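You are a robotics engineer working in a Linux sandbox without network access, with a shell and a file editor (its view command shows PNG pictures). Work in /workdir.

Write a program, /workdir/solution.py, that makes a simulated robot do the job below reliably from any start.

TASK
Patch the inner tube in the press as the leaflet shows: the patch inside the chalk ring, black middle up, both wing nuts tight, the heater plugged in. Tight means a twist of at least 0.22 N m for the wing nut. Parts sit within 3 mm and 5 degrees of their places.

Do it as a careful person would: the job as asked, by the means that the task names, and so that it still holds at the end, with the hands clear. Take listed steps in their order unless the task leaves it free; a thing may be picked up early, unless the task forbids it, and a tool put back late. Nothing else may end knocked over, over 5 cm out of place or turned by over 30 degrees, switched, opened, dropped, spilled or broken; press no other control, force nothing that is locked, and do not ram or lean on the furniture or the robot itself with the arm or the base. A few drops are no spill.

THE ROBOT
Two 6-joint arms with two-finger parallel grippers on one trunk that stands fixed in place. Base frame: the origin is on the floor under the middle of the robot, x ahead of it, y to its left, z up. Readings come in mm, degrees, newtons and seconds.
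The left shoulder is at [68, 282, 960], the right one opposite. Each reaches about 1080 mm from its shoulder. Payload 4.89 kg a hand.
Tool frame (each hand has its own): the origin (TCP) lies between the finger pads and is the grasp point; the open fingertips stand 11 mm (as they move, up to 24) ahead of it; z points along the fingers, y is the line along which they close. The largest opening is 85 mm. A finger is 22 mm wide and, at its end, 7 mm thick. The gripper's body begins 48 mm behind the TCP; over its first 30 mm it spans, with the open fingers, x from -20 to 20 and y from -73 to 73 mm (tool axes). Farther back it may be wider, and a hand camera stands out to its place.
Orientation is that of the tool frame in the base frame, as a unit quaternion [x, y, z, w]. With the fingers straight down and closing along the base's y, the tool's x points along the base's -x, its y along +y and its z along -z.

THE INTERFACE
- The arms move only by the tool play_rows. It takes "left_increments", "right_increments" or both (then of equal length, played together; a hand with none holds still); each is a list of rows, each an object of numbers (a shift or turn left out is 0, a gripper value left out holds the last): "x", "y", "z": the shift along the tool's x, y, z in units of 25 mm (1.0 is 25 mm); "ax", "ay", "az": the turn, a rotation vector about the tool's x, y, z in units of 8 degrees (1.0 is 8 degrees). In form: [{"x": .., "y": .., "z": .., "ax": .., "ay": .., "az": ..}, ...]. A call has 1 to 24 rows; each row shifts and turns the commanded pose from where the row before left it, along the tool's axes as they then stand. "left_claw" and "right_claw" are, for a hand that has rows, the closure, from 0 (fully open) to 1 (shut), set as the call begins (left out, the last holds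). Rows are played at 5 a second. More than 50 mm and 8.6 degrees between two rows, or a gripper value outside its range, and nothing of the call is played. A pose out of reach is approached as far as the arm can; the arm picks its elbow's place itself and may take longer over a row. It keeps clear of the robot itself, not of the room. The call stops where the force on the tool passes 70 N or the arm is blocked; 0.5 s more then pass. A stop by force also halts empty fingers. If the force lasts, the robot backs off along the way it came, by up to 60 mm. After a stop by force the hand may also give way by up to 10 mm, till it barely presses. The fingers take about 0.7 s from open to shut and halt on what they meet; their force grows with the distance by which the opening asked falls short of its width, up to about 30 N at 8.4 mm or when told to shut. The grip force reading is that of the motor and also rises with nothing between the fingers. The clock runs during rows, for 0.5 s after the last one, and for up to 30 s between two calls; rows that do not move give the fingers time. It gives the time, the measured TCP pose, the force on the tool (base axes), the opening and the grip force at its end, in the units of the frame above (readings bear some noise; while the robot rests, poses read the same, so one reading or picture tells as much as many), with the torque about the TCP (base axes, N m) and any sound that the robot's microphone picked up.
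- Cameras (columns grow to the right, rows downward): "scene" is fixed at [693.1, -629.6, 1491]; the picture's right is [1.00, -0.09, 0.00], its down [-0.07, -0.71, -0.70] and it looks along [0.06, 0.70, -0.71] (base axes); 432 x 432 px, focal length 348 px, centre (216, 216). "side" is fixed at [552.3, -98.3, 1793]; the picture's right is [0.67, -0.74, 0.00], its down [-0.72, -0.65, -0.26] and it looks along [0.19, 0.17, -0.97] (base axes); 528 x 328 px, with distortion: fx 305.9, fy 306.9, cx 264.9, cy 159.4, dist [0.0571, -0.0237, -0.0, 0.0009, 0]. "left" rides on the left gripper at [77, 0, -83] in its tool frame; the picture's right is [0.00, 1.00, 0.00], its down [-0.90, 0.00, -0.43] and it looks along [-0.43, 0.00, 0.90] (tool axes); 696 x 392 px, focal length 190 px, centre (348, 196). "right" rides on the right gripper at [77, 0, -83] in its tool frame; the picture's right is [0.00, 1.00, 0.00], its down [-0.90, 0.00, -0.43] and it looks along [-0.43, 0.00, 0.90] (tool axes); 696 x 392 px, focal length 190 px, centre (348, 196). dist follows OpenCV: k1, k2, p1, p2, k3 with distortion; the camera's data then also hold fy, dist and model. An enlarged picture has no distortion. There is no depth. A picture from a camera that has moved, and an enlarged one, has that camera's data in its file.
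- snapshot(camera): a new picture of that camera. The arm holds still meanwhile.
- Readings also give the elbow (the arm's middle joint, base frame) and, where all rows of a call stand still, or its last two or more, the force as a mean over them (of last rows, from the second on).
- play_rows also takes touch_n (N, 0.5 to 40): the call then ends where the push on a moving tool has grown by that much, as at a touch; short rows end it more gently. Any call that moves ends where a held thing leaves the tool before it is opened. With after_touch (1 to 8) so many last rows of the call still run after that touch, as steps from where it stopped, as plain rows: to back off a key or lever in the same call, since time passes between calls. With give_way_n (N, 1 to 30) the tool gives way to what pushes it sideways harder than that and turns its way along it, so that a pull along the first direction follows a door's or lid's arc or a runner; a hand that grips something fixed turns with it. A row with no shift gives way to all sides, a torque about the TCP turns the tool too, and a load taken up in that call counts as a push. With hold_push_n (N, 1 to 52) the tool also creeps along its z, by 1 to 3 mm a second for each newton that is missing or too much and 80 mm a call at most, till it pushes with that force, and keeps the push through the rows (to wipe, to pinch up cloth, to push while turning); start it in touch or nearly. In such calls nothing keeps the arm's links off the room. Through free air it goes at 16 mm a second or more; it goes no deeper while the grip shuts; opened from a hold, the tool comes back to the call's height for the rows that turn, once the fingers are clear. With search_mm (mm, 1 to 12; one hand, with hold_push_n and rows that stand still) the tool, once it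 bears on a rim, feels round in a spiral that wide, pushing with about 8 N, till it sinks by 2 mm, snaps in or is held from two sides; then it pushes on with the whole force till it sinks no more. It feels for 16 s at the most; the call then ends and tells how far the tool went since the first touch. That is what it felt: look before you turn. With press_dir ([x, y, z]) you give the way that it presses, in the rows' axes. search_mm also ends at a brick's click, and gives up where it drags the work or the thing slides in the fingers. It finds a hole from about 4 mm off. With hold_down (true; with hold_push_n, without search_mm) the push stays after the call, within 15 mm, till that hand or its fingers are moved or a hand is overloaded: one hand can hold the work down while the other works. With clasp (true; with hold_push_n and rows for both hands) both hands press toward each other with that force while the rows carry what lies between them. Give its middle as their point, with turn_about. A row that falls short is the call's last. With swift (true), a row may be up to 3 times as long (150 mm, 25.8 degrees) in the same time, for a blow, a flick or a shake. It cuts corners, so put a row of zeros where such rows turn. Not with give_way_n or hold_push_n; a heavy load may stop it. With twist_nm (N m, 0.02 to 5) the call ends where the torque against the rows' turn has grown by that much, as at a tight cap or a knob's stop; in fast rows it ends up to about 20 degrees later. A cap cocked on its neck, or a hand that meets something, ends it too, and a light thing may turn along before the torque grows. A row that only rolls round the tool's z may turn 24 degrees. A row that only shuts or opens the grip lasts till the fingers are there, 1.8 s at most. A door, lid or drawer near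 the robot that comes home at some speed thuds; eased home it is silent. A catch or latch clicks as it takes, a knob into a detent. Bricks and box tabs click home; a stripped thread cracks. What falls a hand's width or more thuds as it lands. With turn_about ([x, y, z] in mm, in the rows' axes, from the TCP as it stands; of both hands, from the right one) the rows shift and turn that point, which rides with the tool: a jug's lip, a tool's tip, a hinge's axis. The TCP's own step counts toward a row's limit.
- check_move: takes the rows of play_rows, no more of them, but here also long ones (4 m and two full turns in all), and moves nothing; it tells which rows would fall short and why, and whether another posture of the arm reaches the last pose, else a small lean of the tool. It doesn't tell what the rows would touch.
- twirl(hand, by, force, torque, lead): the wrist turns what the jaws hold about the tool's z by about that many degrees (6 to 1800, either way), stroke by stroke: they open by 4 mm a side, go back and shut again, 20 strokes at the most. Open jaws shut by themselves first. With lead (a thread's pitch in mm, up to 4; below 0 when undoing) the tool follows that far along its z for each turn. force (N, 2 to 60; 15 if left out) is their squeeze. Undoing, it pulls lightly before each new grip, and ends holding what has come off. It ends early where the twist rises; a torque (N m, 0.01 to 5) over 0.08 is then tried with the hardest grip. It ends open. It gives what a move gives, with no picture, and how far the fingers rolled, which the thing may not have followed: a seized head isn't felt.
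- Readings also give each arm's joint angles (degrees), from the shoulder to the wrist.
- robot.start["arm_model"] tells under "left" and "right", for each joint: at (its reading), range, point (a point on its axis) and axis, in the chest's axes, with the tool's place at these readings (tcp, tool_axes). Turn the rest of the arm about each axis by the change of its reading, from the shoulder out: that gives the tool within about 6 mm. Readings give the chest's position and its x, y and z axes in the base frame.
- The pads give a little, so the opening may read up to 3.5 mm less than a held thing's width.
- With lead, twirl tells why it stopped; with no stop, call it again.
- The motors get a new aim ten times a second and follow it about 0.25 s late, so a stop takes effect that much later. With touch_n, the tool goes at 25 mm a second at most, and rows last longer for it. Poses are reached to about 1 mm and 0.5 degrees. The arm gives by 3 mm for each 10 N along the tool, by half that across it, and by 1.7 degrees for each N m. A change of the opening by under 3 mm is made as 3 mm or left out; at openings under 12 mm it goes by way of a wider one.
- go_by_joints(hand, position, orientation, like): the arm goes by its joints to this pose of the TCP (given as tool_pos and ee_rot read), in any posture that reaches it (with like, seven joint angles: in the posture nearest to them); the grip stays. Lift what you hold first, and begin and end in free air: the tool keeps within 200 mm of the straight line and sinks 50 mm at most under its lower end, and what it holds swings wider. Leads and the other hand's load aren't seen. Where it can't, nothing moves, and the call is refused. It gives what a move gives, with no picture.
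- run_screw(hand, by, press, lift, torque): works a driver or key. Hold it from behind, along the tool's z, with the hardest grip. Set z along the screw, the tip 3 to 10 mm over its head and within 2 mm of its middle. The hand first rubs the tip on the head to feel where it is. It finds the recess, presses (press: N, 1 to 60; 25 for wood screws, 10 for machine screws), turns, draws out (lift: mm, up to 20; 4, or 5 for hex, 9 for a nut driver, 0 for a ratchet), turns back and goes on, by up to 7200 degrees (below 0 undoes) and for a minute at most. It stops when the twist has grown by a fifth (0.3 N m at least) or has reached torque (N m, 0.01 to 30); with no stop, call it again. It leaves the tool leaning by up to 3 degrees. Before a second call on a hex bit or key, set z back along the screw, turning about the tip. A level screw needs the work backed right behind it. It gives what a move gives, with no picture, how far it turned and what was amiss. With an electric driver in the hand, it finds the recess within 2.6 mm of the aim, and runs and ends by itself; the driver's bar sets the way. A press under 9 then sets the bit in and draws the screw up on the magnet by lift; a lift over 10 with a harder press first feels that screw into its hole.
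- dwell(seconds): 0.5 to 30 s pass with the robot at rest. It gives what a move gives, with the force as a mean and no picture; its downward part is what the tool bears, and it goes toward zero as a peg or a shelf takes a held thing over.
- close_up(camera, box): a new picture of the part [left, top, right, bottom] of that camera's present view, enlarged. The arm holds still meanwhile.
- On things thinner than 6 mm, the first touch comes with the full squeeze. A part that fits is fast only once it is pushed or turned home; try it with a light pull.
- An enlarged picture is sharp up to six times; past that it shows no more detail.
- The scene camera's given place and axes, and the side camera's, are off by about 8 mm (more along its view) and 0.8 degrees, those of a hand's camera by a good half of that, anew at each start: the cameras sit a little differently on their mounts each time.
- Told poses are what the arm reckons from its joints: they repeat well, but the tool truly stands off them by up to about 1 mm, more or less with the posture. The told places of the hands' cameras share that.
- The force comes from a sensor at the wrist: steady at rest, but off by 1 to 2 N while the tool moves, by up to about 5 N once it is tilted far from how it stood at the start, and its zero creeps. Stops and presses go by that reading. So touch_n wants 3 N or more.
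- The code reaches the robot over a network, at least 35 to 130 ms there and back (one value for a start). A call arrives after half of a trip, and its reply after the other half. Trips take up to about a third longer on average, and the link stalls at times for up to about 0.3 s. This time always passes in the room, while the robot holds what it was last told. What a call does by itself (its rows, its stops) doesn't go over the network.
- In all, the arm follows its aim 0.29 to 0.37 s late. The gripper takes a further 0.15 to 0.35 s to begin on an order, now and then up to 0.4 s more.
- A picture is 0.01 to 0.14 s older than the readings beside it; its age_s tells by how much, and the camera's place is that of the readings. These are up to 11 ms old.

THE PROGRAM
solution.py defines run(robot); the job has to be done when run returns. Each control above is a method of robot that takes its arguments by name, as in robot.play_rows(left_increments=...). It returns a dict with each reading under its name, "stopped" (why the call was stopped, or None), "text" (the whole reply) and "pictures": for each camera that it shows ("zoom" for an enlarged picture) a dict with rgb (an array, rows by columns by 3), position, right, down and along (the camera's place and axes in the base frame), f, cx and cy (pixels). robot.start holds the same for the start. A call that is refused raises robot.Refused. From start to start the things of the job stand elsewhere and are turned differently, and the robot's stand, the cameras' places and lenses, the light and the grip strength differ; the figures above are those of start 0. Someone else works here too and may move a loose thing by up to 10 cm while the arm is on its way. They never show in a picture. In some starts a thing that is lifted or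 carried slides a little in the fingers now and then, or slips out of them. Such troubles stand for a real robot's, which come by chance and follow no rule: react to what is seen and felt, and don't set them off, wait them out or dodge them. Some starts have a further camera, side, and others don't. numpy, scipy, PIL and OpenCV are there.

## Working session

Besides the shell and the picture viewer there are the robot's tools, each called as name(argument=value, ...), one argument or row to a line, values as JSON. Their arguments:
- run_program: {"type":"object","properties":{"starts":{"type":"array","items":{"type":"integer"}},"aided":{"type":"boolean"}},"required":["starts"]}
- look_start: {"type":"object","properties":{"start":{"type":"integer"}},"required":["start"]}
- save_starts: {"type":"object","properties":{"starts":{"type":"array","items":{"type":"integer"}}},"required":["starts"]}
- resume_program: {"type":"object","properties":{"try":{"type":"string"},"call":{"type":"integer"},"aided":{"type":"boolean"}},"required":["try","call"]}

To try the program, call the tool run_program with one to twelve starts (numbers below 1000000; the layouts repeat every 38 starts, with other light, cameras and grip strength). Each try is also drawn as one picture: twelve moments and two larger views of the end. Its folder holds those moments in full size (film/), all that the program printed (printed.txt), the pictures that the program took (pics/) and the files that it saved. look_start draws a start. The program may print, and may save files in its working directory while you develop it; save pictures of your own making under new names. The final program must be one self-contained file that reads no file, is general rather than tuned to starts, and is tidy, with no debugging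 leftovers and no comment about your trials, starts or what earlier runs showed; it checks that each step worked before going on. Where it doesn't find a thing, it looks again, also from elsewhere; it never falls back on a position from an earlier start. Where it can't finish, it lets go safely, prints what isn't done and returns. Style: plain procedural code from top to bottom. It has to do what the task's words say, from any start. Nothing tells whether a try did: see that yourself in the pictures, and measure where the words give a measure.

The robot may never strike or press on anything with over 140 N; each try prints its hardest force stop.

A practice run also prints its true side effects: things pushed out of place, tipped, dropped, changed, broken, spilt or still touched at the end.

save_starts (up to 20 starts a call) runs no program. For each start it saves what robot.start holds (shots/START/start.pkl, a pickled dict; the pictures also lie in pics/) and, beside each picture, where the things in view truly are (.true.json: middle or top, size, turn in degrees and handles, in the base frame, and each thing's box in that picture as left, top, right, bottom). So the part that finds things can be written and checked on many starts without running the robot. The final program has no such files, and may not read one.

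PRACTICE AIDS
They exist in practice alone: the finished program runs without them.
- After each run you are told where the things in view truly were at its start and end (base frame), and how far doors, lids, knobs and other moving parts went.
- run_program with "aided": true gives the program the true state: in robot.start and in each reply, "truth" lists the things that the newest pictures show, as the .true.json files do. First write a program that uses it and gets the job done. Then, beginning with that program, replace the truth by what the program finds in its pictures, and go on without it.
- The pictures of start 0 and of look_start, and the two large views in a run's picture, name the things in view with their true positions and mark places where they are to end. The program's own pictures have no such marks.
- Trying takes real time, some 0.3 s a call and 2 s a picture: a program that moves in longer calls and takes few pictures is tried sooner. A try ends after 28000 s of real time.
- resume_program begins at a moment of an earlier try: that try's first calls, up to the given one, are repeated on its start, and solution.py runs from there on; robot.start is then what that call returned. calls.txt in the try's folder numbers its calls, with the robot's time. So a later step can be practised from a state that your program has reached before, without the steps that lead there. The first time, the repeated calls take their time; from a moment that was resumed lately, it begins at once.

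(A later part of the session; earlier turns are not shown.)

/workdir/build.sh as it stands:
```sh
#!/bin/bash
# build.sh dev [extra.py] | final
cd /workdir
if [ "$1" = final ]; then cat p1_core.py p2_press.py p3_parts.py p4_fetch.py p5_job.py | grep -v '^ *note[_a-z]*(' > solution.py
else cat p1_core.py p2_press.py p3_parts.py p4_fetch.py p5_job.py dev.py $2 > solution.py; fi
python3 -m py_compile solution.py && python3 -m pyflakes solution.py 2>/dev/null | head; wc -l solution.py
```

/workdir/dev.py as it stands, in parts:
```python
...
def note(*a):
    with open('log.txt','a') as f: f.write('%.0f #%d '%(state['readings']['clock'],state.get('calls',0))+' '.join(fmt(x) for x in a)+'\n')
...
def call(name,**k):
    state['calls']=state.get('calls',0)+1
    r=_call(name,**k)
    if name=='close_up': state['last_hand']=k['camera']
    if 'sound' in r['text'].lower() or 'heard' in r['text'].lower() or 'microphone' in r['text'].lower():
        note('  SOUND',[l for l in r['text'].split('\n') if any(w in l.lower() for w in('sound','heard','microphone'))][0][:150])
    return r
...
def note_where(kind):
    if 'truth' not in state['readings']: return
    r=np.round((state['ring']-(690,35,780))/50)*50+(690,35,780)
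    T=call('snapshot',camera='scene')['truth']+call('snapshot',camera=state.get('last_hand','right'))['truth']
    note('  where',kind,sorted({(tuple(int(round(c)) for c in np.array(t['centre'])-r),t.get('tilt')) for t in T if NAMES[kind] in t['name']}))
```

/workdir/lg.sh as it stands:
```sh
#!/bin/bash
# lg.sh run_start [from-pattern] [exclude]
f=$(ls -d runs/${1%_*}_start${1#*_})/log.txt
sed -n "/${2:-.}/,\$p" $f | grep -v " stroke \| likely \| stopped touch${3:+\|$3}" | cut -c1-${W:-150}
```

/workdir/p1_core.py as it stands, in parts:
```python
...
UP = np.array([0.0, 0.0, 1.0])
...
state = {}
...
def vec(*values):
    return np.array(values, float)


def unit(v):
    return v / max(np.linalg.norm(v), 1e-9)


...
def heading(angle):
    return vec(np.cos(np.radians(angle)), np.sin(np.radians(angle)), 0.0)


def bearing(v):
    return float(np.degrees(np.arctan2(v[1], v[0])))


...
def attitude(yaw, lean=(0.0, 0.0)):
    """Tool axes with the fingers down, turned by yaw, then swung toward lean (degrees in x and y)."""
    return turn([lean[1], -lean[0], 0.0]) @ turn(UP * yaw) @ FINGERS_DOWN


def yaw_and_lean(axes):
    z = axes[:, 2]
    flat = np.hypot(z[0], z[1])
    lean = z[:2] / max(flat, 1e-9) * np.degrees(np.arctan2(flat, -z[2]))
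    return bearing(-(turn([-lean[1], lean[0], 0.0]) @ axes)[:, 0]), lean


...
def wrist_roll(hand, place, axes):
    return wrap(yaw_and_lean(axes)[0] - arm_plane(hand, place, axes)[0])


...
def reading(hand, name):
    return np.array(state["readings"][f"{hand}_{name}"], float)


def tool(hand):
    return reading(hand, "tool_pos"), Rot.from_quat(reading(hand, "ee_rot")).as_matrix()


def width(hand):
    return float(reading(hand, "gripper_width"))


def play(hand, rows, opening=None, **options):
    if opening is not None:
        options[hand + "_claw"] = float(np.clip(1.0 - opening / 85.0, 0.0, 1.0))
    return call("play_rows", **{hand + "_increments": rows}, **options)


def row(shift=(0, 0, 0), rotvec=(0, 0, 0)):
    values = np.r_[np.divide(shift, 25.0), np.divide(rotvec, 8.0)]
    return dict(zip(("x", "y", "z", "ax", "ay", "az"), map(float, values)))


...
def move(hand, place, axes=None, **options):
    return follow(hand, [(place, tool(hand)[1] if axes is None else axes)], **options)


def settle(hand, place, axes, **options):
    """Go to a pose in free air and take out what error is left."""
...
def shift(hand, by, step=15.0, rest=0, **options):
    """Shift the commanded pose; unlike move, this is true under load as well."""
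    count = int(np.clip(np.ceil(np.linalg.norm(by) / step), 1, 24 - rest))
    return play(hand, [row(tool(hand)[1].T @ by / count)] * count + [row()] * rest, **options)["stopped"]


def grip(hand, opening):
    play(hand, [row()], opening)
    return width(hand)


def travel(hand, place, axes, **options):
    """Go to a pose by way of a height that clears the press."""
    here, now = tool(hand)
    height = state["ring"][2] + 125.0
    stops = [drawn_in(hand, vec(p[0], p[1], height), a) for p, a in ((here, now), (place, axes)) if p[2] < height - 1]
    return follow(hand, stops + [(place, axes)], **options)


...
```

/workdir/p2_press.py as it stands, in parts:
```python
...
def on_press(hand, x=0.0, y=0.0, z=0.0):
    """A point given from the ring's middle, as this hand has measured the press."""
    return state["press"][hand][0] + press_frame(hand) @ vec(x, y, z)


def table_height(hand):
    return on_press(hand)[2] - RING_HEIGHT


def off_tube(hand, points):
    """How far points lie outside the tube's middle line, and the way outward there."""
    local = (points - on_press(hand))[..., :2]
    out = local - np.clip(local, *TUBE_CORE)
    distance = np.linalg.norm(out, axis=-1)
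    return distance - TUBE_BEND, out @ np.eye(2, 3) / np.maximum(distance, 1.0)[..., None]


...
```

View /workdir/m1.png

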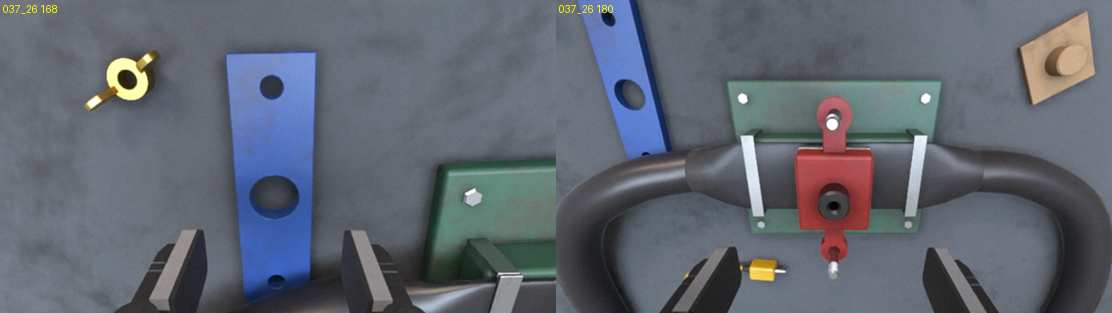

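```bash
cd /workdir && W=160 ./lg.sh 037_26 "STEP bar" | grep -v "grasp\|reached\|inspect" | sed -n '22,36p'; echo; W=130 ./lg.sh 037_26 "STEP patch" | sed -n '14,40p' | grep -v "grasp\|inspect" ; grep -h " slid " runs/03[5-7]*/log.txt | cut -c1-100
```

```text
351 #226 slid [-29.4 -6.1 0.00] [-2.50 -0.30 0.30] 38.00 [-4.9 -0.60 1.70]
353 #227 stopped stopped in row 3 (right hand): the held thing left the tool; the commanded pose is now the [724.5 -339.6 818.4] [-0.30 -0.20 -0.60]
359 #231 placed bar (0.00 0.08) [0.00 0.00 0.00]
359 #232   stack  patch(1,0,1) t0 plate(0,-1,7) t0 block(0,0,33) t0
366 #236 hover bar 0.68 [725.1 -340.5 740.1] [0.44 0.51 0.00] -0.47
376 #242 gripped bar 38.00 [38.6] [1.25 -0.38 -0.72] [-0.20 -0.30 0.20]
377 #243 slid [-29.4 -6.2 0.00] [-4.1 -0.70 0.70] 38.00 [-11.0 -1.80 3.4]
378 #244 stopped stopped in row 3 (right hand): the held thing left the tool; the commanded pose is now the [725.4 -341.5 818.0] [-0.20 0.00 -0.30]
385 #248 placed bar (0.00 0.08) [0.00 0.00 0.00]
385 #249   stack  patch(1,0,1) t0 plate(0,-1,7) t0 block(0,0,33) t0
392 #253 hover bar 0.67 [724.6 -341.9 740.1] [0.37 -0.01 0.00] 0.22
402 #259 gripped bar 38.00 [39.4] [-0.14 -0.47 -0.12] [-1.90 -2.40 1.50]
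403 #260 slid [-26.4 -5.7 0.00] [-4.4 -0.60 0.70] 38.00 [-11.6 -2.60 2.40]
413 #265 placed bar (0.00 0.30) [31.5 14.9 0.00]
413 #266   stack  patch(1,0,1) t0 plate(0,-1,7) t0 block(0,1,33) t0 bar(-17,2,75) t91

101 #61 reached [0.36 -0.30 3.7] [-0.00 0.00 0.00] [-0.30 -0.10 0.60]
101 #61 gripped patch 54.50 [0.10] [0.36 -0.30 3.7] [-0.30 -0.10 0.60]
108 #67 hover patch 1.00 [721.4 -24.4 740.1] [-0.14 0.23 0.00] 3.13
116 #71 reached [0.64 -0.46 3.9] [-0.00 0.00 0.00] [-0.20 0.40 1.00]
116 #71 gripped patch 54.50 [0.10] [0.64 -0.46 3.9] [-0.20 0.40 1.00]
123 #77 hover patch 1.00 [721.1 -25.0 740.1] [-0.52 -0.08 0.00] -0.31
133 #84 reached [0.28 0.56 12.0] [-0.00 0.00 0.00] [-0.20 0.10 0.50]
133 #84 gripped patch 54.50 [0.10] [0.28 0.56 12.0] [-0.20 0.10 0.50]
141 #90 hover patch 1.00 [721.5 -24.5 740.1] [-0.05 0.29 0.00] 4.53
152 #97 reached [-0.65 0.09 3.8] [-0.00 0.00 0.00] [0.10 0.20 0.80]
152 #97 gripped patch 54.50 [0.00] [-0.65 0.09 3.8] [0.10 0.20 0.80]
160 #103 hover patch 1.00 [721.7 -24.2 740.1] [0.26 0.62 -0.00] 1.91
168 #108 reached [0.63 0.14 0.45] [-0.00 0.00 0.00] [-0.20 0.10 -0.40]
169 #109 gripped patch 40.00 [6.9] [0.73 0.04 0.65] [-0.10 0.00 0.50]
174 #112 held patch 1.00 40.00 [-0.12 -0.02 -0.25] [0.02 -0.36 0.00]
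178 #117   truth patch [1.32 0.32 -0.55] yaw -12.00 tilt 0
182 #119 lowered patch [0.19 -0.15 -0.34] -0.83 [0.10 -0.20 0.90]
185 #122 placed patch (1.00 1.00) [0.31 0.03 0.00]
185 #123   stack  patch(1,0,1) t0
180 #113 slid [-24.5 -54.8 0.00] [-4.9 -6.2 -0.20] 38.40 [-1.90 -7.4 0.90]
207 #126 slid [-22.2 -49.2 0.00] [-22.2 -49.0 -0.60] 38.00 [1.70 0.70 0.30]
230 #139 slid [-2.19 -2.05 0.00] [-2.30 -1.80 0.00] 38.00 [1.70 1.10 0.30]
244 #141 slid [-18.0 -10.8 0.00] [-18.0 -11.4 0.00] 54.00 [0.50 0.20 1.40]
329 #192 slid [-17.7 -20.4 0.00] [-17.8 -20.5 0.00] 38.00 [-0.20 0.30 -0.50]
142 #83 slid [-27.9 22.8 0.00] [-27.6 22.9 -0.20] 53.20 [0.40 1.80 2.30]
283 #161 slid [-24.1 -12.2 0.00] [-24.5 -12.1 0.60] 38.00 [0.20 0.50 -2.10]
188 #115 slid [-45.3 -52.0 0.00] [-1.80 -5.7 1.10] 38.00 [-5.8 -12.4 2.30]
210 #127 slid [-45.4 -52.0 0.00] [-1.60 -4.1 0.80] 38.00 [-4.0 -9.6 1.20]
234 #140 slid [-45.4 -52.0 0.00] [-1.90 -5.5 0.80] 38.00 [-5.9 -11.0 1.20]
256 #151 slid [-47.5 -54.1 0.00] [-4.0 -11.3 1.80] 38.00 [-3.9 -11.4 2.80]
277 #162 slid [-47.6 -54.0 0.00] [-1.50 -4.2 0.50] 38.00 [-4.5 -10.0 2.10]
301 #175 slid [-47.4 -54.2 0.00] [-4.5 -12.1 1.40] 38.00 [-2.00 -8.6 4.4]
321 #185 slid [-48.1 -53.6 0.00] [-2.20 -5.5 0.40] 38.00 [-5.3 -10.9 2.50]
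343 #196 slid [-51.0 -55.0 0.00] [-9.4 -19.4 1.60] 28.80 [-6.1 -12.0 1.50]
369 #209 slid [-69.8 -41.1 0.00] [-71.0 -39.8 0.40] 38.00 [0.10 0.60 -0.70]
390 #222 slid [-2.18 -2.06 0.00] [-1.90 -2.30 -0.40] 38.00 [-0.50 0.30 -0.20]
249 #142 slid [-13.1 7.3 0.00] [-12.6 7.1 0.10] 53.70 [0.80 0.10 -0.40]
327 #190 slid [-35.8 -3.8 0.00] [-35.6 -4.5 0.90] 38.10 [0.10 0.60 1.00]
199 #125 slid [-31.0 -61.6 0.00] [-3.1 -5.4 0.40] 37.90 [-6.2 -12.1 1.30]
224 #136 slid [-32.1 -61.1 0.00] [-32.0 -62.1 -0.40] 37.90 [0.70 1.30 0.60]
163 #101 slid [-11.5 9.6 0.00] [-10.9 8.9 0.20] 53.50 [0.20 -0.50 -0.80]
110 #65 slid [7.7 -4.7 0.00] [6.8 -4.5 0.20] 53.60 [-0.20 0.30 0.60]
184 #107 slid [-13.0 -46.2 0.00] [-13.2 -45.9 -0.10] 38.00 [-0.80 2.10 0.70]
194 #121 slid [-6.0 -0.14 0.00] [-6.0 0.00 -0.20] 38.10 [1.10 0.80 1.30]
253 #154 slid [-45.2 -52.1 0.00] [-1.60 -4.9 0.80] 38.00 [-4.9 -9.8 1.80]
276 #167 slid [-45.2 -52.1 0.00] [-1.50 -4.0 0.60] 38.00 [-4.0 -7.8 1.00]
300 #180 slid [-45.3 -52.0 0.00] [-1.70 -5.3 0.90] 38.00 [-4.6 -10.2 0.20]
323 #193 slid [-45.2 -52.1 0.00] [-1.50 -4.9 0.60] 38.00 [-6.1 -11.2 2.00]
345 #204 slid [-47.4 -54.2 0.00] [-1.40 -3.4 0.60] 38.00 [-3.3 -7.3 1.80]
368 #217 slid [-47.6 -54.0 0.00] [-1.70 -5.1 0.80] 38.00 [-6.2 -9.2 1.30]
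391 #230 slid [-47.8 -53.8 0.00] [-1.10 -2.20 0.30] 38.00 [0.30 -6.7 0.90]
414 #243 slid [-49.9 -56.0 0.00] [-2.30 -5.3 0.70] 38.00 [-6.6 -10.0 1.40]
458 #263 slid [-59.9 -54.5 0.00] [-59.9 -55.5 -0.60] 38.00 [0.30 1.20 0.40]
198 #131 slid [-34.5 -28.9 0.00] [-34.4 -29.2 0.80] 38.00 [0.70 -0.10 -1.30]
126 #80 slid [-2.95 -0.54 0.00] [-3.4 0.00 0.00] 53.10 [0.70 -0.80 0.60]
273 #175 slid [-29.4 -5.9 0.00] [-5.5 -0.10 0.90] 38.00 [-11.7 -1.00 2.90]
300 #192 slid [-29.4 -5.9 0.00] [-3.9 -0.20 0.50] 38.00 [-10.8 -0.70 3.4]
326 #209 slid [-29.4 -6.0 0.00] [-4.0 0.00 0.40] 38.00 [-10.4 -0.10 3.2]
351 #226 slid [-29.4 -6.1 0.00] [-2.50 -0.30 0.30] 38.00 [-4.9 -0.60 1.70]
377 #243 slid [-29.4 -6.2 0.00] [-4.1 -0.70 0.70] 38.00 [-11.0 -1.80 3.4]
403 #260 slid [-26.4 -5.7 0.00] [-4.4 -0.60 0.70] 38.00 [-11.6 -2.60 2.40]
191 #116 slid [-12.9 -55.5 0.00] [-13.0 -55.4 -0.20] 38.10 [0.30 1.30 -0.70]
110 #63 slid [-2.91 0.72 0.00] [-3.2 1.20 -0.10] 54.10 [-0.50 -0.20 0.60]
```

```bash
cd /workdir && cat mkexp.sh; cat e4.py | head -30; grep -H " slid " runs/03[5-7]*/log.txt | awk '{print $1,$2}' | sed 's/runs.//;s/.log.txt:[0-9]*//' | tr '\n' ' '; W=150 ./lg.sh 036_23 "STEP bar" | head -7
```

```text
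#!/bin/bash
# mkexp.sh runs/dir/state.pkl expfile   (expfile defines experiment())
cd /workdir
{ cat $2; echo "STATE=b'$(base64 -w0 $1)'"; cat <<'X'
def run(robot):
    restore(robot,STATE)
    try: experiment()
    except Exception:
        note(traceback.format_exc()); print('CRASH',traceback.format_exc()[-300:])
    save_state('end')
X
} > _exp.py; ./build.sh dev _exp.py
def prep():
    first,second=state['nuts']
    for n,t in ((first,1981.3),(second,1977.8)): n.update(turned=t,height=NUT_START-1.25*t/360,wings=state['press']['right'][1]-t)
    second['wings']=yaw_and_lean(tool('right')[1])[0]
    state['done']=state['done'][:4]
    return first,second
def feel(hand,point,yaw,opening):
    axes=attitude(yaw)
    at=point+UP*finger_reach(opening)
    travel(hand,at+UP*12,axes,opening=opening); settle(hand,at+UP*4,axes)
    shift(hand,UP*-8,step=1.0,touch_n=4.0); play(hand,[row()]*3)
    z0=tool(hand)[0][2]-at[2]; f0=reading(hand,'wrist_force')[2]
    shift(hand,UP*-1.5,step=1.0,rest=3)
    z1=tool(hand)[0][2]-at[2]; f1=reading(hand,'wrist_force')[2]
    shift(hand,UP*-1.5,step=1.0,rest=3)
    note('feel',point,yaw,z0,f0,z1,f1,tool(hand)[0][2]-at[2],reading(hand,'wrist_force')[2])
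    shift(hand,UP*20)
def experiment():
    first,second=prep(); leave(second)
    for hand in ('right','left'):
      park(other(hand))
      for k in range(2):
        for nut in (first,second):
            w=wrap(nut['wings'],180)
            for s in (-1,1): feel(hand,on_press(hand,nut['end']*54,0,68.2)+heading(w)*16*s,w,0.0)
035_start12 #113 035_start12 #126 035_start12 #139 035_start16 #141 035_start16 #192 035_start18 #83 035_start18 #161 035_start23 #115 035_start23 #127 035_start23 #140 035_start23 #151 035_start23 #162 035_start23 #175 035_start23 #185 035_start23 #196 035_start23 #209 035_start23 #222 035_start3 #142 035_start3 #190 035_start35 #125 035_start35 #136 035_start4 #101 036_start14 #65 036_start14 #107 036_start2 #121 036_start23 #154 036_start23 #167 036_start23 #180 036_start23 #193 036_start23 #204 036_start23 #217 036_start23 #230 036_start23 #243 036_start23 #263 036_start9 #131 037_start24 #80 037_start26 #175 037_start26 #192 037_start26 #209 037_start26 #226 037_start26 #243 037_start26 #260 037_start29 #116 037_start36 #63 219 #139 STEP bar
234 #144 inspect right ((0.58 bar [783.3 -218.0 739.6] 74.14) (0.56 bar [783.8 -217.6 739.6] 73.96))
234 #144 grasp bar ((3.72 0 0 52.00 -58) (3.84 180 0 52.00 -58) (4.08 0 0 45.00 -58))
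242 #147 hover bar 0.57 [783.2 -218.0 739.6] [-0.08 0.00 0.00] 0.20
249 #152 reached [0.22 -0.04 0.32] [-0.00 -0.00 0.00] [-0.30 -0.10 0.00]
251 #153 gripped bar 38.00 [38.7] [-1.08 -0.04 0.32] [-4.4 0.40 0.60]
253 #154 slid [-45.2 -52.1 0.00] [-1.60 -4.9 0.80] 38.00 [-4.9 -9.8 1.80]
```

```bash
cd /workdir && cat > e5.py <<'E'
def experiment():
    hand='right'; at=tool(hand)[0]
    way=unit(vec(-29.4,-5.9,0)) if at[0]>700 and at[1]<-320 else unit(vec(-45.2,-52.1,0))
    play(hand,[row()]*3)
    for k in range(24):
        s=shift(hand,way*2.5,step=2.5,rest=2)
        note('pull',k,tool(hand)[0]-at,reading(hand,'wrist_force'),reading(hand,'wrist_torque'),width(hand),str(s)[:60])
        if s or np.linalg.norm(reading(hand,'wrist_force'))>58: break
    note_where('bar')
E
./mkexp.sh runs/037_start26/state_end.pkl e5.py
```

```text
1429 solution.py
```

resume_program(
  try="037_start26",
  call=174,
  aided=true,
)

```text
start 26: the program ran to its end; ended at 307 s after 27 calls; force stops 0; side effects: tp bar is still touched; picture: runs/038_start26/film.png
truly, at the start (base frame, mm): rubber patch middle [700.0, 17.0, 761.0], turned -61.0 degrees; round mould plate middle [664.0, -264.0, 744.0], turned -61.0 degrees; heater block middle [775.0, 228.0, 762.0], turned 47.0 degrees; clamp bar middle [727.0, -338.0, 745.0], turned -91.0 degrees; wing nut middle [667.0, -398.0, 750.0], turned 121.0 degrees; wing nut middle [641.0, -63.0, 750.0], turned -136.0 degrees; heater plug middle [915.0, -247.0, 749.0], turned 83.0 degrees; patch rest middle [700.0, 17.0, 750.0], turned -61.0 degrees; blue lead middle [679.0, 361.0, 743.0]; blue plug middle [776.0, 338.0, 746.0], turned -90.0 degrees
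truly, at the end (base frame, mm): rubber patch middle [791.0, -165.0, 781.0], turned -12.0 degrees; round mould plate middle [790.0, -166.0, 787.0], turned -67.0 degrees; heater block middle [790.0, -165.0, 813.0], turned 90.0 degrees; clamp bar middle [726.0, -347.0, 745.0], turned -91.0 degrees; wing nut middle [667.0, -398.0, 750.0], turned 121.0 degrees; wing nut middle [641.0, -63.0, 750.0], turned -136.0 degrees; heater plug middle [915.0, -247.0, 749.0], turned 83.0 degrees; heater lead middle [983.0, -286.0, 744.0]; patch rest middle [701.0, 18.0, 750.0], turned -61.0 degrees; punctured inner tube middle [1003.0, -164.0, 762.0]; orange lead middle [679.0, 459.0, 743.0]; blue lead middle [679.0, 361.0, 743.0]; orange plug middle [776.0, 436.0, 746.0], turned -90.0 degrees
```

resume_program(
  try="036_start23",
  call=153,
  aided=true,
)

```text
start 23: the program ran to its end; ended at 268 s after 15 calls; force stops 0; side effects: none; picture: runs/039_start23/film.png
truly, at the start (base frame, mm): rubber patch middle [663.0, 135.0, 761.0], turned -94.0 degrees; round mould plate middle [629.0, 0.0, 744.0], turned -140.0 degrees; heater block middle [701.0, 261.0, 762.0], turned 169.0 degrees; clamp bar middle [784.0, -217.0, 745.0], turned 164.0 degrees; wing nut middle [621.0, -141.0, 750.0], turned 29.0 degrees; wing nut middle [651.0, -75.0, 750.0], turned -19.0 degrees; heater plug middle [945.0, -96.0, 749.0], turned 81.0 degrees; patch rest middle [663.0, 135.0, 750.0], turned -94.0 degrees; blue lead middle [679.0, 511.0, 743.0]
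truly, at the end (base frame, mm): rubber patch middle [791.0, -15.0, 781.0], turned -128.0 degrees; round mould plate middle [790.0, -16.0, 787.0], turned -168.0 degrees; heater block middle [790.0, -15.0, 813.0], turned 90.0 degrees; clamp bar middle [782.0, -218.0, 745.0], turned 160.0 degrees; wing nut middle [621.0, -141.0, 750.0], turned 29.0 degrees; wing nut middle [651.0, -75.0, 750.0], turned -19.0 degrees; heater plug middle [945.0, -96.0, 749.0], turned 81.0 degrees; heater lead middle [1001.0, -135.0, 744.0]; punctured inner tube middle [1003.0, -15.0, 761.0]; blue lead middle [679.0, 511.0, 743.0]; orange lead middle [679.0, 609.0, 743.0]; patch rest middle [663.0, 135.0, 750.0], turned -94.0 degrees; blue plug middle [776.0, 488.0, 746.0], turned -90.0 degrees
```

```bash
cd /workdir && for d in $(ls -d runs/* | tail -2); do echo $d; cut -c1-110 $d/log.txt | awk 'NR<12 || NR%3==0'; done
```

```text
runs/038_start26
275 #353 pull 0 [-0.20 0.00 0.00] [6.7 -0.90 0.10] [-0.16 0.03 -0.13] 38.00 None
276 #354 pull 1 [-0.50 -0.10 0.10] [12.7 0.80 0.00] [-0.19 -0.07 -0.16] 38.00 None
277 #355 pull 2 [-0.90 0.00 0.00] [17.8 2.20 -0.10] [-0.14 -0.34 -0.14] 38.00 None
279 #356 pull 3 [-3.4 -0.10 0.70] [21.9 1.40 -0.40] [-0.08 -0.54 -0.16] 38.00 None
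280 #357 pull 4 [-3.9 -0.30 0.70] [24.3 3.9 0.00] [-0.10 -0.53 -0.18] 38.00 None
282 #358 pull 5 [-7.1 -0.70 0.80] [23.0 2.80 -0.30] [0.02 -0.43 -0.22] 38.00 None
283 #359 pull 6 [-9.9 -0.60 1.20] [22.3 4.1 -0.30] [-0.07 -0.32 -0.14] 38.00 None
284 #360 pull 7 [-12.1 -1.10 1.40] [22.3 4.9 -0.10] [-0.05 -0.43 -0.11] 38.00 None
286 #361 pull 8 [-15.0 -1.50 1.70] [20.1 3.9 -0.40] [-0.06 -0.47 -0.06] 38.00 None
287 #362 pull 9 [-16.7 -1.90 1.90] [21.2 4.9 -0.50] [-0.02 -0.33 -0.01] 38.00 None
288 #363 pull 10 [-19.9 -2.30 2.20] [20.8 4.6 -1.00] [-0.03 -0.42 -0.01] 38.00 None
290 #364 pull 11 [-21.9 -2.60 2.30] [20.6 5.0 -0.70] [0.01 -0.41 0.02] 38.00 None
294 #367 pull 14 [-29.3 -3.8 2.60] [20.4 5.1 -0.20] [0.00 -0.47 0.10] 38.00 None
298 #370 pull 17 [-36.8 -5.1 3.1] [20.2 5.9 -1.00] [-0.03 -0.45 0.20] 38.00 None
302 #373 pull 20 [-43.8 -6.5 3.4] [20.7 7.0 -1.30] [0.03 -0.40 0.35] 38.00 None
306 #376 pull 23 [-51.2 -7.9 3.2] [20.8 7.0 -1.40] [-0.07 -0.36 0.38] 38.00 None
runs/039_start23
254 #353 pull 0 [0.10 -0.10 0.00] [0.80 5.4 -0.40] [0.03 0.24 -0.49] 38.00 None
255 #354 pull 1 [0.00 -0.30 0.00] [8.5 10.4 -0.20] [0.10 0.15 -0.58] 38.00 None
257 #355 pull 2 [0.00 -0.70 0.00] [13.4 15.0 0.10] [0.26 0.10 -0.58] 38.00 None
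258 #356 pull 3 [-0.30 -1.20 0.00] [16.3 18.8 0.00] [0.40 -0.14 -0.58] 38.00 None
259 #357 pull 4 [-1.80 -4.9 0.80] [15.9 14.6 0.10] [0.30 -0.44 -0.41] 38.00 None
261 #358 pull 5 [-2.80 -6.7 0.80] [16.5 14.8 0.40] [0.23 -0.49 -0.45] 38.00 None
262 #359 pull 6 [-4.2 -8.6 1.20] [17.4 15.1 -0.20] [0.18 -0.45 -0.46] 38.00 None
263 #360 pull 7 [-5.8 -11.6 1.40] [19.9 13.4 0.10] [0.26 -0.39 -0.40] 38.00 None
264 #361 pull 8 [-6.9 -12.9 1.90] [19.2 12.7 -0.60] [0.29 -0.39 -0.39] 38.00 None
266 #362 pull 9 [-8.4 -15.6 2.60] [19.1 13.4 -3.0] [0.22 -0.38 -0.25] 38.00 None
267 #363 pull 10 [-9.8 -17.4 2.60] [19.5 13.9 -1.00] [0.19 -0.41 -0.18] 38.00 None
268 #364 pull 11 [-18.4 -23.6 0.30] [-0.20 0.10 -0.20] [-0.01 -0.04 0.01] 0.00 stopped in row 3 (right hand): 
```

```bash
cd /workdir && cat > e5.py <<'E'
def experiment():
    hand='right'; at,axes=tool(hand)
    out=-heading(yaw_and_lean(axes)[0]); out*=np.sign(out@off_tube(hand,at)[1])
    state['last_hand']='right'
    play(hand,[row()]*3); free=np.zeros(3)
    lever=min(range(20,130),key=lambda d:abs(off_tube(hand,at-out*d)[0]))
    note('lever',lever,out); note_where('bar')
    side=1; pull=0
    for k in range(16):
        here,now=tool(hand)
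        way=now@axes.T@out
        gone=(here-at)@out
        swing=side*(SW if k else SW/2); side=-side
        d=np.clip((15-pull)/2.5,-2,6)+2
        n=4
        s=play(hand,[row(now.T@way*d/n,now.T@UP*swing/n)]*n+[row()]*2,turn_about=list(map(float,now.T@(-way*(lever+gone)))))['stopped']
        pull=-reading(hand,'wrist_force')@way
        note('rock',k,d,'gone',(tool(hand)[0]-at)@out,'pull',pull,reading(hand,'wrist_force'),reading(hand,'wrist_torque')[2],width(hand),str(s)[:60])
        if k%2: note_where('bar')
        if s or gone>70: break
SW=16.0
E
./mkexp.sh runs/037_start26/state_end.pkl e5.py
```

```text
1441 solution.py
```

resume_program(
  try="037_start26",
  call=174,
  aided=true,
)

```text
start 26: the program ran to its end; ended at 307 s after 35 calls; force stops 0; side effects: tp bar is still touched; picture: runs/040_start26/film.png
truly, at the start (base frame, mm): rubber patch middle [700.0, 17.0, 761.0], turned -61.0 degrees; round mould plate middle [664.0, -264.0, 744.0], turned -61.0 degrees; heater block middle [775.0, 228.0, 762.0], turned 47.0 degrees; clamp bar middle [727.0, -338.0, 745.0], turned -91.0 degrees; wing nut middle [667.0, -398.0, 750.0], turned 121.0 degrees; wing nut middle [641.0, -63.0, 750.0], turned -136.0 degrees; heater plug middle [915.0, -247.0, 749.0], turned 83.0 degrees; patch rest middle [700.0, 17.0, 750.0], turned -61.0 degrees; blue lead middle [679.0, 361.0, 743.0]; blue plug middle [776.0, 338.0, 746.0], turned -90.0 degrees
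truly, at the end (base frame, mm): round mould plate middle [790.0, -166.0, 787.0], turned -67.0 degrees; heater block middle [790.0, -165.0, 813.0], turned 90.0 degrees; clamp bar middle [672.0, -319.0, 745.0], turned -100.0 degrees; wing nut middle [667.0, -401.0, 750.0], turned 129.0 degrees; wing nut middle [641.0, -63.0, 750.0], turned -136.0 degrees; heater plug middle [915.0, -247.0, 749.0], turned 83.0 degrees; patch rest middle [701.0, 18.0, 750.0], turned -61.0 degrees; heater lead middle [983.0, -286.0, 744.0]; orange lead middle [679.0, 459.0, 743.0]; punctured inner tube middle [1003.0, -165.0, 760.0]; blue lead middle [679.0, 361.0, 743.0]
```

```bash
cd /workdir && ./mkexp.sh runs/036_start23/state_end.pkl e5.py
```

```text
1441 solution.py
```

resume_program(
  try="036_start23",
  call=153,
  aided=true,
)

```text
start 23: the program ran to its end; ended at 261 s after 11 calls; force stops 0; side effects: none; picture: runs/041_start23/film.png
truly, at the start (base frame, mm): rubber patch middle [663.0, 135.0, 761.0], turned -94.0 degrees; round mould plate middle [629.0, 0.0, 744.0], turned -140.0 degrees; heater block middle [701.0, 261.0, 762.0], turned 169.0 degrees; clamp bar middle [784.0, -217.0, 745.0], turned 164.0 degrees; wing nut middle [621.0, -141.0, 750.0], turned 29.0 degrees; wing nut middle [651.0, -75.0, 750.0], turned -19.0 degrees; heater plug middle [945.0, -96.0, 749.0], turned 81.0 degrees; patch rest middle [663.0, 135.0, 750.0], turned -94.0 degrees; blue lead middle [679.0, 511.0, 743.0]
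truly, at the end (base frame, mm): round mould plate middle [790.0, -16.0, 787.0], turned -168.0 degrees; heater block middle [790.0, -15.0, 813.0], turned 90.0 degrees; clamp bar middle [784.0, -218.0, 745.0], turned 162.0 degrees; wing nut middle [621.0, -141.0, 750.0], turned 29.0 degrees; wing nut middle [651.0, -75.0, 750.0], turned -19.0 degrees; heater plug middle [945.0, -96.0, 749.0], turned 81.0 degrees; heater lead middle [1001.0, -135.0, 744.0]; punctured inner tube middle [1003.0, -15.0, 761.0]; blue lead middle [679.0, 511.0, 743.0]; orange lead middle [679.0, 609.0, 743.0]; patch rest middle [663.0, 135.0, 750.0], turned -94.0 degrees; blue plug middle [776.0, 488.0, 746.0], turned -90.0 degrees
```

```bash
cd /workdir && for d in $(ls -d runs/* | tail -2); do echo $d; cut -d' ' -f3- $d/log.txt | cut -c1-110; done
```

```text
runs/040_start26
lever 70 [-1.00 0.04 -0.00]
  where bar (((-63 -173 -35) 1))
rock 0 8.00 gone 2.79 pull 15.60 [16.1 11.0 -0.20] -0.98 39.10 None
rock 1 1.76 gone 6.98 pull 3.36 [4.3 -14.2 0.50] 0.62 38.00 None
  where bar (((-65 -167 -35) 1))
rock 2 6.65 gone 9.51 pull 16.92 [18.0 4.9 0.00] -0.98 39.60 None
rock 3 1.23 gone 13.20 pull 6.79 [7.6 -15.3 5.4] 0.02 38.00 None
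  where bar (((-65 -168 -35) 1))
rock 4 5.28 gone 15.41 pull 18.34 [19.2 3.2 1.80] -0.95 39.60 None
rock 5 0.66 gone 19.75 pull 4.01 [5.0 -16.5 3.8] -0.38 38.00 None
  where bar (((-65 -169 -35) 2))
rock 6 6.40 gone 22.75 pull 18.67 [18.4 -3.0 2.00] -0.92 39.10 None
rock 7 0.53 gone 27.20 pull 1.98 [3.2 -21.6 4.7] -0.94 38.40 None
  where bar (((-65 -172 -35) 2))
rock 8 7.21 gone 30.40 pull 17.32 [16.5 -5.4 2.00] -0.97 40.70 None
rock 9 1.07 gone 36.63 pull 0.36 [1.10 -15.9 4.4] -1.11 40.00 None
  where bar (((-70 -173 -34) 3) ((-69 -173 -34) 3))
rock 10 7.86 gone 45.45 pull 1.26 [-0.10 -5.5 5.9] -0.90 41.20 None
rock 11 7.49 gone 53.88 pull -1.19 [-1.10 -2.40 2.30] -0.07 38.00 None
  where bar (((-86 -159 -35) 0))
rock 12 8.00 gone 61.89 pull 0.26 [0.40 0.90 1.30] 0.05 38.00 None
rock 13 7.90 gone 69.57 pull -1.80 [-1.70 -2.70 5.8] 0.03 38.00 None
  where bar (((-102 -157 -35) 0))
rock 14 8.00 gone 77.44 pull -2.69 [-2.40 2.50 5.9] 0.12 38.00 None
rock 15 8.00 gone 85.50 pull 0.68 [0.70 -0.70 2.30] -0.03 38.00 None
  where bar (((-118 -154 -35) 0))
runs/041_start23
lever 98 [-0.28 -0.96 -0.00]
  where bar (((-6 -202 -35) 0))
rock 0 8.00 gone 1.64 pull 10.31 [-33.1 20.4 4.5] -0.77 40.70 None
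rock 1 3.88 gone 7.26 pull 7.47 [27.9 3.1 -0.20] 0.49 39.10 None
  where bar (((-7 -203 -35) 0) ((-7 -202 -35) 0))
rock 2 5.01 gone 12.16 pull 2.31 [-35.3 17.2 8.4] -0.18 39.60 None
rock 3 7.07 gone 23.59 pull 0.51 [-0.10 0.50 1.30] 0.00 0.00 stopped in row 6 (right hand): the held thing lef
  where bar (((-6 -203 -35) 0))
```

```bash
cd /workdir && W=105 ./lg.sh 036_23 "STEP bar" | grep "hover\|slid" | head -19 | cut -d' ' -f2-; W=105 ./lg.sh 035_35 "STEP bar" | grep "hover\|slid\|grasp" | head -9 | cut -d' ' -f2-; python3 rv.py raw 036_23 144 147 035_35 $(grep -m1 "inspect.*bar" runs/035_start35/log.txt | sed 's/.*#\([0-9]*\) .*/\1/') 035_12 $(grep -m1 "inspect.*bar" runs/035_start12/log.txt | sed 's/.*#\([0-9]*\) .*/\1/')
```

```text
#147 hover bar 0.57 [783.2 -218.0 739.6] [-0.08 0.00 0.00] 0.20
#154 slid [-45.2 -52.1 0.00] [-1.60 -4.9 0.80] 38.00 [-4.9 -9.8 1.80]
#160 hover bar 0.56 [783.5 -218.8 739.6] [0.12 -0.83 0.00] 0.65
#167 slid [-45.2 -52.1 0.00] [-1.50 -4.0 0.60] 38.00 [-4.0 -7.8 1.00]
#173 hover bar 0.55 [784.2 -219.2 739.6] [0.27 -0.55 0.00] 0.59
#180 slid [-45.3 -52.0 0.00] [-1.70 -5.3 0.90] 38.00 [-4.6 -10.2 0.20]
#186 hover bar 0.54 [785.0 -220.1 739.6] [0.25 -0.88 0.00] 0.76
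#193 slid [-45.2 -52.1 0.00] [-1.50 -4.9 0.60] 38.00 [-6.1 -11.2 2.00]
#199 hover bar 0.60 [785.5 -220.6 739.6] [0.07 -0.87 0.00] 0.36
#204 slid [-47.4 -54.2 0.00] [-1.40 -3.4 0.60] 38.00 [-3.3 -7.3 1.80]
#210 hover bar 0.47 [786.2 -221.2 739.6] [0.35 -0.75 0.00] -0.10
#217 slid [-47.6 -54.0 0.00] [-1.70 -5.1 0.80] 38.00 [-6.2 -9.2 1.30]
#223 hover bar 0.44 [786.7 -221.5 739.6] [0.07 -0.61 0.00] -0.22
#230 slid [-47.8 -53.8 0.00] [-1.10 -2.20 0.30] 38.00 [0.30 -6.7 0.90]
#236 hover bar 0.46 [787.5 -222.5 739.6] [0.05 -0.68 0.00] -0.28
#243 slid [-49.9 -56.0 0.00] [-2.30 -5.3 0.70] 38.00 [-6.6 -10.0 1.40]
#249 hover bar 0.03 [792.0 -221.6 739.6] [3.2 1.08 0.00] 1.19
#256 hover bar 0.50 [800.9 -239.8 739.6] [-0.59 -0.10 0.00] -0.32
#263 slid [-59.9 -54.5 0.00] [-59.9 -55.5 -0.60] 38.00 [0.30 1.20 0.40]
#116 grasp bar ((4.17 180 0 45.00 -58) (4.25 0 0 45.00 -58) (4.30 180 0 52.00 -58))
#118 hover bar 0.48 [752.9 -346.9 740.3] [0.11 0.21 0.00] -0.48
#125 slid [-31.0 -61.6 0.00] [-3.1 -5.4 0.40] 37.90 [-6.2 -12.1 1.30]
#129 grasp bar ((3.86 180 0 52.00 -58) (3.92 0 0 52.00 -58) (4.23 180 0 45.00 -58))
#131 hover bar 0.51 [752.6 -349.6 740.3] [-0.11 0.60 0.00] -0.64
#136 slid [-32.1 -61.1 0.00] [-32.0 -62.1 -0.40] 37.90 [0.70 1.30 0.60]
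#140 grasp bar ((0.63 180 0 52.00 0) (0.69 0 0 52.00 0) (1.00 180 0 45.00 0))
#142 hover bar 0.74 [720.7 -408.4 740.3] [0.17 0.32 0.00] -0.28
#164 grasp nut ((1.03 0 0 31.00 0) (1.08 -15 0 31.00 0) (1.27 15 0 31.00 0))
```

View /workdir/m1.png

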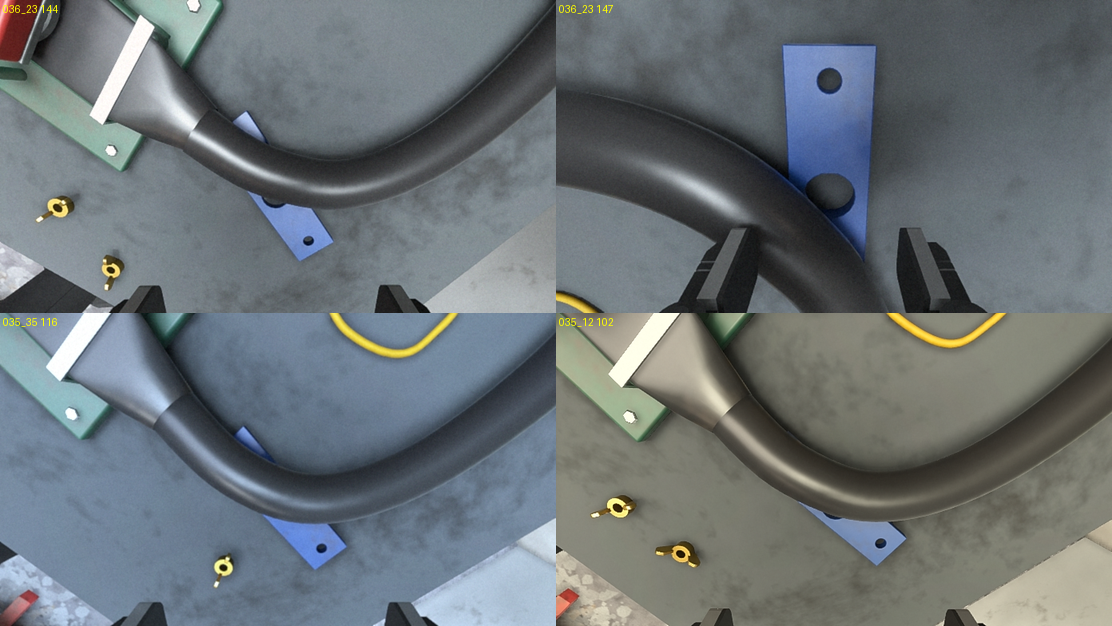

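```bash
cd /workdir && cat > e5.py <<'E'
def test_pull(hand,out):
    at=tool(hand)[0]
    for k in range(5):
        shift(hand,out*2.5,step=2.5,rest=2)
        f=-reading(hand,'wrist_force')@out
        if f>19: break
    note('test',k,(tool(hand)[0]-at)@out,f); shift(hand,-out*f/2.5,rest=2); note_where('bar')
def experiment():
    hand='right'; at,axes=tool(hand)
    away=off_tube(hand,at)[1]
    out=-heading(yaw_and_lean(axes)[0]); out*=np.sign(out@away)
    side=np.cross(UP,out); side*=np.sign(side@away)
    state['last_hand']='right'
    play(hand,[row()]*3); note_where('bar')
    lever=58 if at[1]>-320 else 68
    for k in range(14):
        here,now=tool(hand)
        s=play(hand,[row((0,0,0),now.T@UP*3.0*np.sign(np.cross(out,side)[2]))]+[row()]*2,turn_about=list(map(float,now.T@(-(now@axes.T@out)*lever))))['stopped']
        note('swing',k,tool(hand)[0]-at,reading(hand,'wrist_force'),reading(hand,'wrist_torque')[2],width(hand),str(s)[:60])
        if s or np.linalg.norm(reading(hand,'wrist_force'))>55: break
    note_where('bar')
    f=reading(hand,'wrist_force'); shift(hand,f*[1,1,0]/3.0,rest=2); note('relax',reading(hand,'wrist_force'))
    test_pull(hand,tool(hand)[1]@axes.T@out)
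E
./mkexp.sh runs/036_start23/state_end.pkl e5.py
```

```text
1443 solution.py
```

resume_program(
  try="036_start23",
  call=153,
  aided=true,
)

```text
start 23: the program ran to its end; ended at 281 s after 28 calls; force stops 0; side effects: tp bar is still touched; picture: runs/042_start23/film.png
truly, at the start (base frame, mm): rubber patch middle [663.0, 135.0, 761.0], turned -94.0 degrees; round mould plate middle [629.0, 0.0, 744.0], turned -140.0 degrees; heater block middle [701.0, 261.0, 762.0], turned 169.0 degrees; clamp bar middle [784.0, -217.0, 745.0], turned 164.0 degrees; wing nut middle [621.0, -141.0, 750.0], turned 29.0 degrees; wing nut middle [651.0, -75.0, 750.0], turned -19.0 degrees; heater plug middle [945.0, -96.0, 749.0], turned 81.0 degrees; patch rest middle [663.0, 135.0, 750.0], turned -94.0 degrees; blue lead middle [679.0, 511.0, 743.0]
truly, at the end (base frame, mm): round mould plate middle [790.0, -16.0, 787.0], turned -168.0 degrees; heater block middle [790.0, -15.0, 813.0], turned 90.0 degrees; clamp bar middle [771.0, -217.0, 745.0], turned 147.0 degrees; wing nut middle [621.0, -141.0, 750.0], turned 29.0 degrees; wing nut middle [651.0, -75.0, 750.0], turned -19.0 degrees; heater plug middle [945.0, -96.0, 749.0], turned 81.0 degrees; heater lead middle [1001.0, -135.0, 744.0]; punctured inner tube middle [1003.0, -15.0, 761.0]; blue lead middle [679.0, 511.0, 743.0]; patch rest middle [663.0, 135.0, 750.0], turned -94.0 degrees; orange lead middle [679.0, 609.0, 743.0]; blue plug middle [776.0, 488.0, 746.0], turned -90.0 degrees
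```

```bash
cd /workdir && for d in $(ls -d runs/* | tail -1); do echo $d; cut -d' ' -f3- $d/log.txt | cut -c1-110; done
```

```text
runs/042_start23
  where bar (((-6 -202 -35) 0))
swing 0 [-0.10 0.10 -0.10] [6.0 -0.60 -0.20] 0.82 38.00 None
swing 1 [-0.10 0.80 -0.50] [15.1 -3.6 0.00] 1.10 38.90 None
swing 2 [-0.30 1.20 -0.40] [23.3 -3.1 -0.10] 1.12 40.00 None
swing 3 [-2.10 0.80 0.50] [20.0 -7.1 -0.50] 0.79 41.20 None
swing 4 [-5.3 1.10 1.10] [22.4 -10.5 -0.20] 0.70 41.60 None
swing 5 [-8.1 1.50 1.30] [22.8 -13.6 -0.20] 0.68 42.30 None
swing 6 [-10.5 2.20 1.80] [19.4 -16.7 0.10] 0.67 42.80 None
swing 7 [-12.4 3.3 2.00] [19.8 -18.7 -2.60] 0.71 43.70 None
swing 8 [-14.8 4.7 2.20] [20.1 -21.0 -1.10] 0.62 44.40 None
swing 9 [-17.1 5.8 2.30] [20.0 -22.8 -1.10] 0.61 45.30 None
swing 10 [-19.3 6.8 2.50] [20.6 -27.3 -1.20] 0.65 46.00 None
swing 11 [-21.2 8.2 2.50] [18.2 -28.7 -0.90] 0.55 46.70 None
swing 12 [-23.6 9.9 2.60] [15.8 -30.0 0.50] 0.56 47.60 None
swing 13 [-26.1 11.5 2.70] [16.8 -32.1 -0.90] 0.59 48.30 None
  where bar (((-18 -201 -35) 0))
relax [-1.40 -9.0 4.1]
test 4 8.61 3.78
  where bar (((-19 -202 -35) 0))
```

```bash
cd /workdir && cat > e5.py <<'E'
def hook(hand,place,out):
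    yaw=min((bearing(out),bearing(-out)),key=lambda y:abs(wrist_roll(hand,place,attitude(y))))
    axes=attitude(yaw,-20*out[:2])
    edge=place+UP*3.5+out*7.5
    at=edge-axes[:,2]*23.8-axes[:,0]*11*np.sign(axes[:,0]@out)
    travel(hand,at+UP*25,axes,opening=0.0,rest=2); settle(hand,at+UP*12,axes)
    move(hand,at,axes,step=2.0,touch_n=4.0)
    note('hooked',tool(hand)[0]-at,reading(hand,'wrist_force'))
    for k in range(22):
        s=shift(hand,out*3,step=3,rest=2)
        if k<10 or k%3==0: note('pull',k,tool(hand)[0]-at,reading(hand,'wrist_force'),width(hand),str(s)[:60])
        if s or np.linalg.norm(reading(hand,'wrist_force'))>58: break
    note('end',k,tool(hand)[0]-at,reading(hand,'wrist_force'))
    note_where('bar')
def experiment():
    hand='right'; at,axes=tool(hand); state['last_hand']='right'
    grip(hand,70); shift(hand,UP*50,rest=2)
    T=[t for t in call('snapshot',camera='right')['truth'] if 'clamp bar' in t['name']][0]
    note(T)
    place=vec(*T['centre'][:2],table_height(hand)); out=heading(T['yaw']+90); out*=np.sign(out@off_tube(hand,place)[1])
    hook(hand,place,out)
E
./mkexp.sh runs/037_start26/state_end.pkl e5.py
```

```text
1441 solution.py
```

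resume_program(
  try="037_start26",
  call=174,
  aided=true,
)

```text
start 26: the program ran to its end; ended at 315 s after 33 calls; force stops 0; side effects: tp bar is still touched; picture: runs/043_start26/film.png
truly, at the start (base frame, mm): rubber patch middle [700.0, 17.0, 761.0], turned -61.0 degrees; round mould plate middle [664.0, -264.0, 744.0], turned -61.0 degrees; heater block middle [775.0, 228.0, 762.0], turned 47.0 degrees; clamp bar middle [727.0, -338.0, 745.0], turned -91.0 degrees; wing nut middle [667.0, -398.0, 750.0], turned 121.0 degrees; wing nut middle [641.0, -63.0, 750.0], turned -136.0 degrees; heater plug middle [915.0, -247.0, 749.0], turned 83.0 degrees; patch rest middle [700.0, 17.0, 750.0], turned -61.0 degrees; blue lead middle [679.0, 361.0, 743.0]; blue plug middle [776.0, 338.0, 746.0], turned -90.0 degrees
truly, at the end (base frame, mm): rubber patch middle [791.0, -165.0, 781.0], turned -12.0 degrees; round mould plate middle [790.0, -166.0, 787.0], turned -67.0 degrees; heater block middle [790.0, -165.0, 813.0], turned 90.0 degrees; clamp bar middle [726.0, -338.0, 745.0], turned -94.0 degrees; wing nut middle [667.0, -398.0, 750.0], turned 121.0 degrees; wing nut middle [641.0, -63.0, 750.0], turned -136.0 degrees; heater plug middle [915.0, -247.0, 749.0], turned 83.0 degrees; heater lead middle [983.0, -286.0, 744.0]; patch rest middle [701.0, 18.0, 750.0], turned -61.0 degrees; punctured inner tube middle [1003.0, -165.0, 762.0]; orange lead middle [679.0, 459.0, 743.0]; blue lead middle [679.0, 361.0, 743.0]
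```

```bash
cd /workdir && for d in $(ls -d runs/* | tail -1); do echo $d; cut -d' ' -f3- $d/log.txt | cut -c1-130; done
```

```text
runs/043_start26
{'name': 'clamp bar', 'centre': [727.0, -338.0, 745.0], 'size': [38.0, 136.0, 10.0], 'yaw': -92.0, 'tilt': 1, 'foot_top_z': [740.0
hooked [-0.10 0.21 0.12] [0.10 0.20 0.20]
pull 0 [-2.70 0.01 0.42] [2.70 -0.70 0.20] 0.00 None
pull 1 [-3.2 -0.09 1.32] [8.8 0.00 0.10] 0.00 None
pull 2 [-3.8 0.11 1.72] [17.9 -0.10 -0.20] 0.00 None
pull 3 [-4.8 -0.29 3.5] [22.3 0.50 1.60] 0.00 None
pull 4 [-5.5 -0.49 4.3] [29.1 0.40 2.50] 0.00 None
pull 5 [-6.7 -0.49 5.3] [34.0 -0.10 2.40] 0.00 None
pull 6 [-18.9 0.61 6.5] [5.5 -0.10 11.9] 0.00 None
pull 7 [-21.4 0.51 6.7] [7.2 -0.30 10.9] 0.00 None
pull 8 [-24.4 0.61 6.8] [6.6 0.60 10.7] 0.00 None
pull 9 [-27.7 0.71 6.3] [5.8 -0.10 10.9] 0.00 None
pull 12 [-36.4 1.01 6.4] [6.5 -0.10 10.4] 0.00 None
pull 15 [-45.4 1.41 6.3] [5.8 -0.10 8.7] 0.00 None
pull 18 [-54.8 1.61 6.4] [5.7 -1.10 10.2] 0.00 None
pull 21 [-65.6 1.81 5.1] [1.40 0.30 7.0] 0.00 None
end 21 [-65.6 1.81 5.1] [1.40 0.30 7.0]
  where bar (((-64 -173 -35) 0))
```

```bash
cd /workdir && cat > e5.py <<'E'
def experiment():
    hand='right'; at,axes=tool(hand); state['last_hand']='right'
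    out=-heading(yaw_and_lean(axes)[0]); out*=np.sign(out@off_tube(hand,at)[1])
    lever=min(range(20,130),key=lambda d:abs(off_tube(hand,at-out*d)[0]))
    pinch=at-out*lever; normal=off_tube(hand,pinch)[1]; along=np.cross(UP,normal); along*=np.sign(along@(pinch-on_press(hand)))
    note(lever,along,normal)
    for way,n in ((along,10),(unit(normal+out),8)):
        for k in range(n):
            s=shift(hand,way*5,step=2.5,rest=2)
            note('pull',k,tool(hand)[0]-at,reading(hand,'wrist_force'),reading(hand,'wrist_torque')[2],width(hand),str(s)[:60])
            if s or np.linalg.norm(reading(hand,'wrist_force'))>45: break
        note_where('bar')
E
./mkexp.sh runs/037_start26/state_end.pkl e5.py
```

```text
1432 solution.py
```

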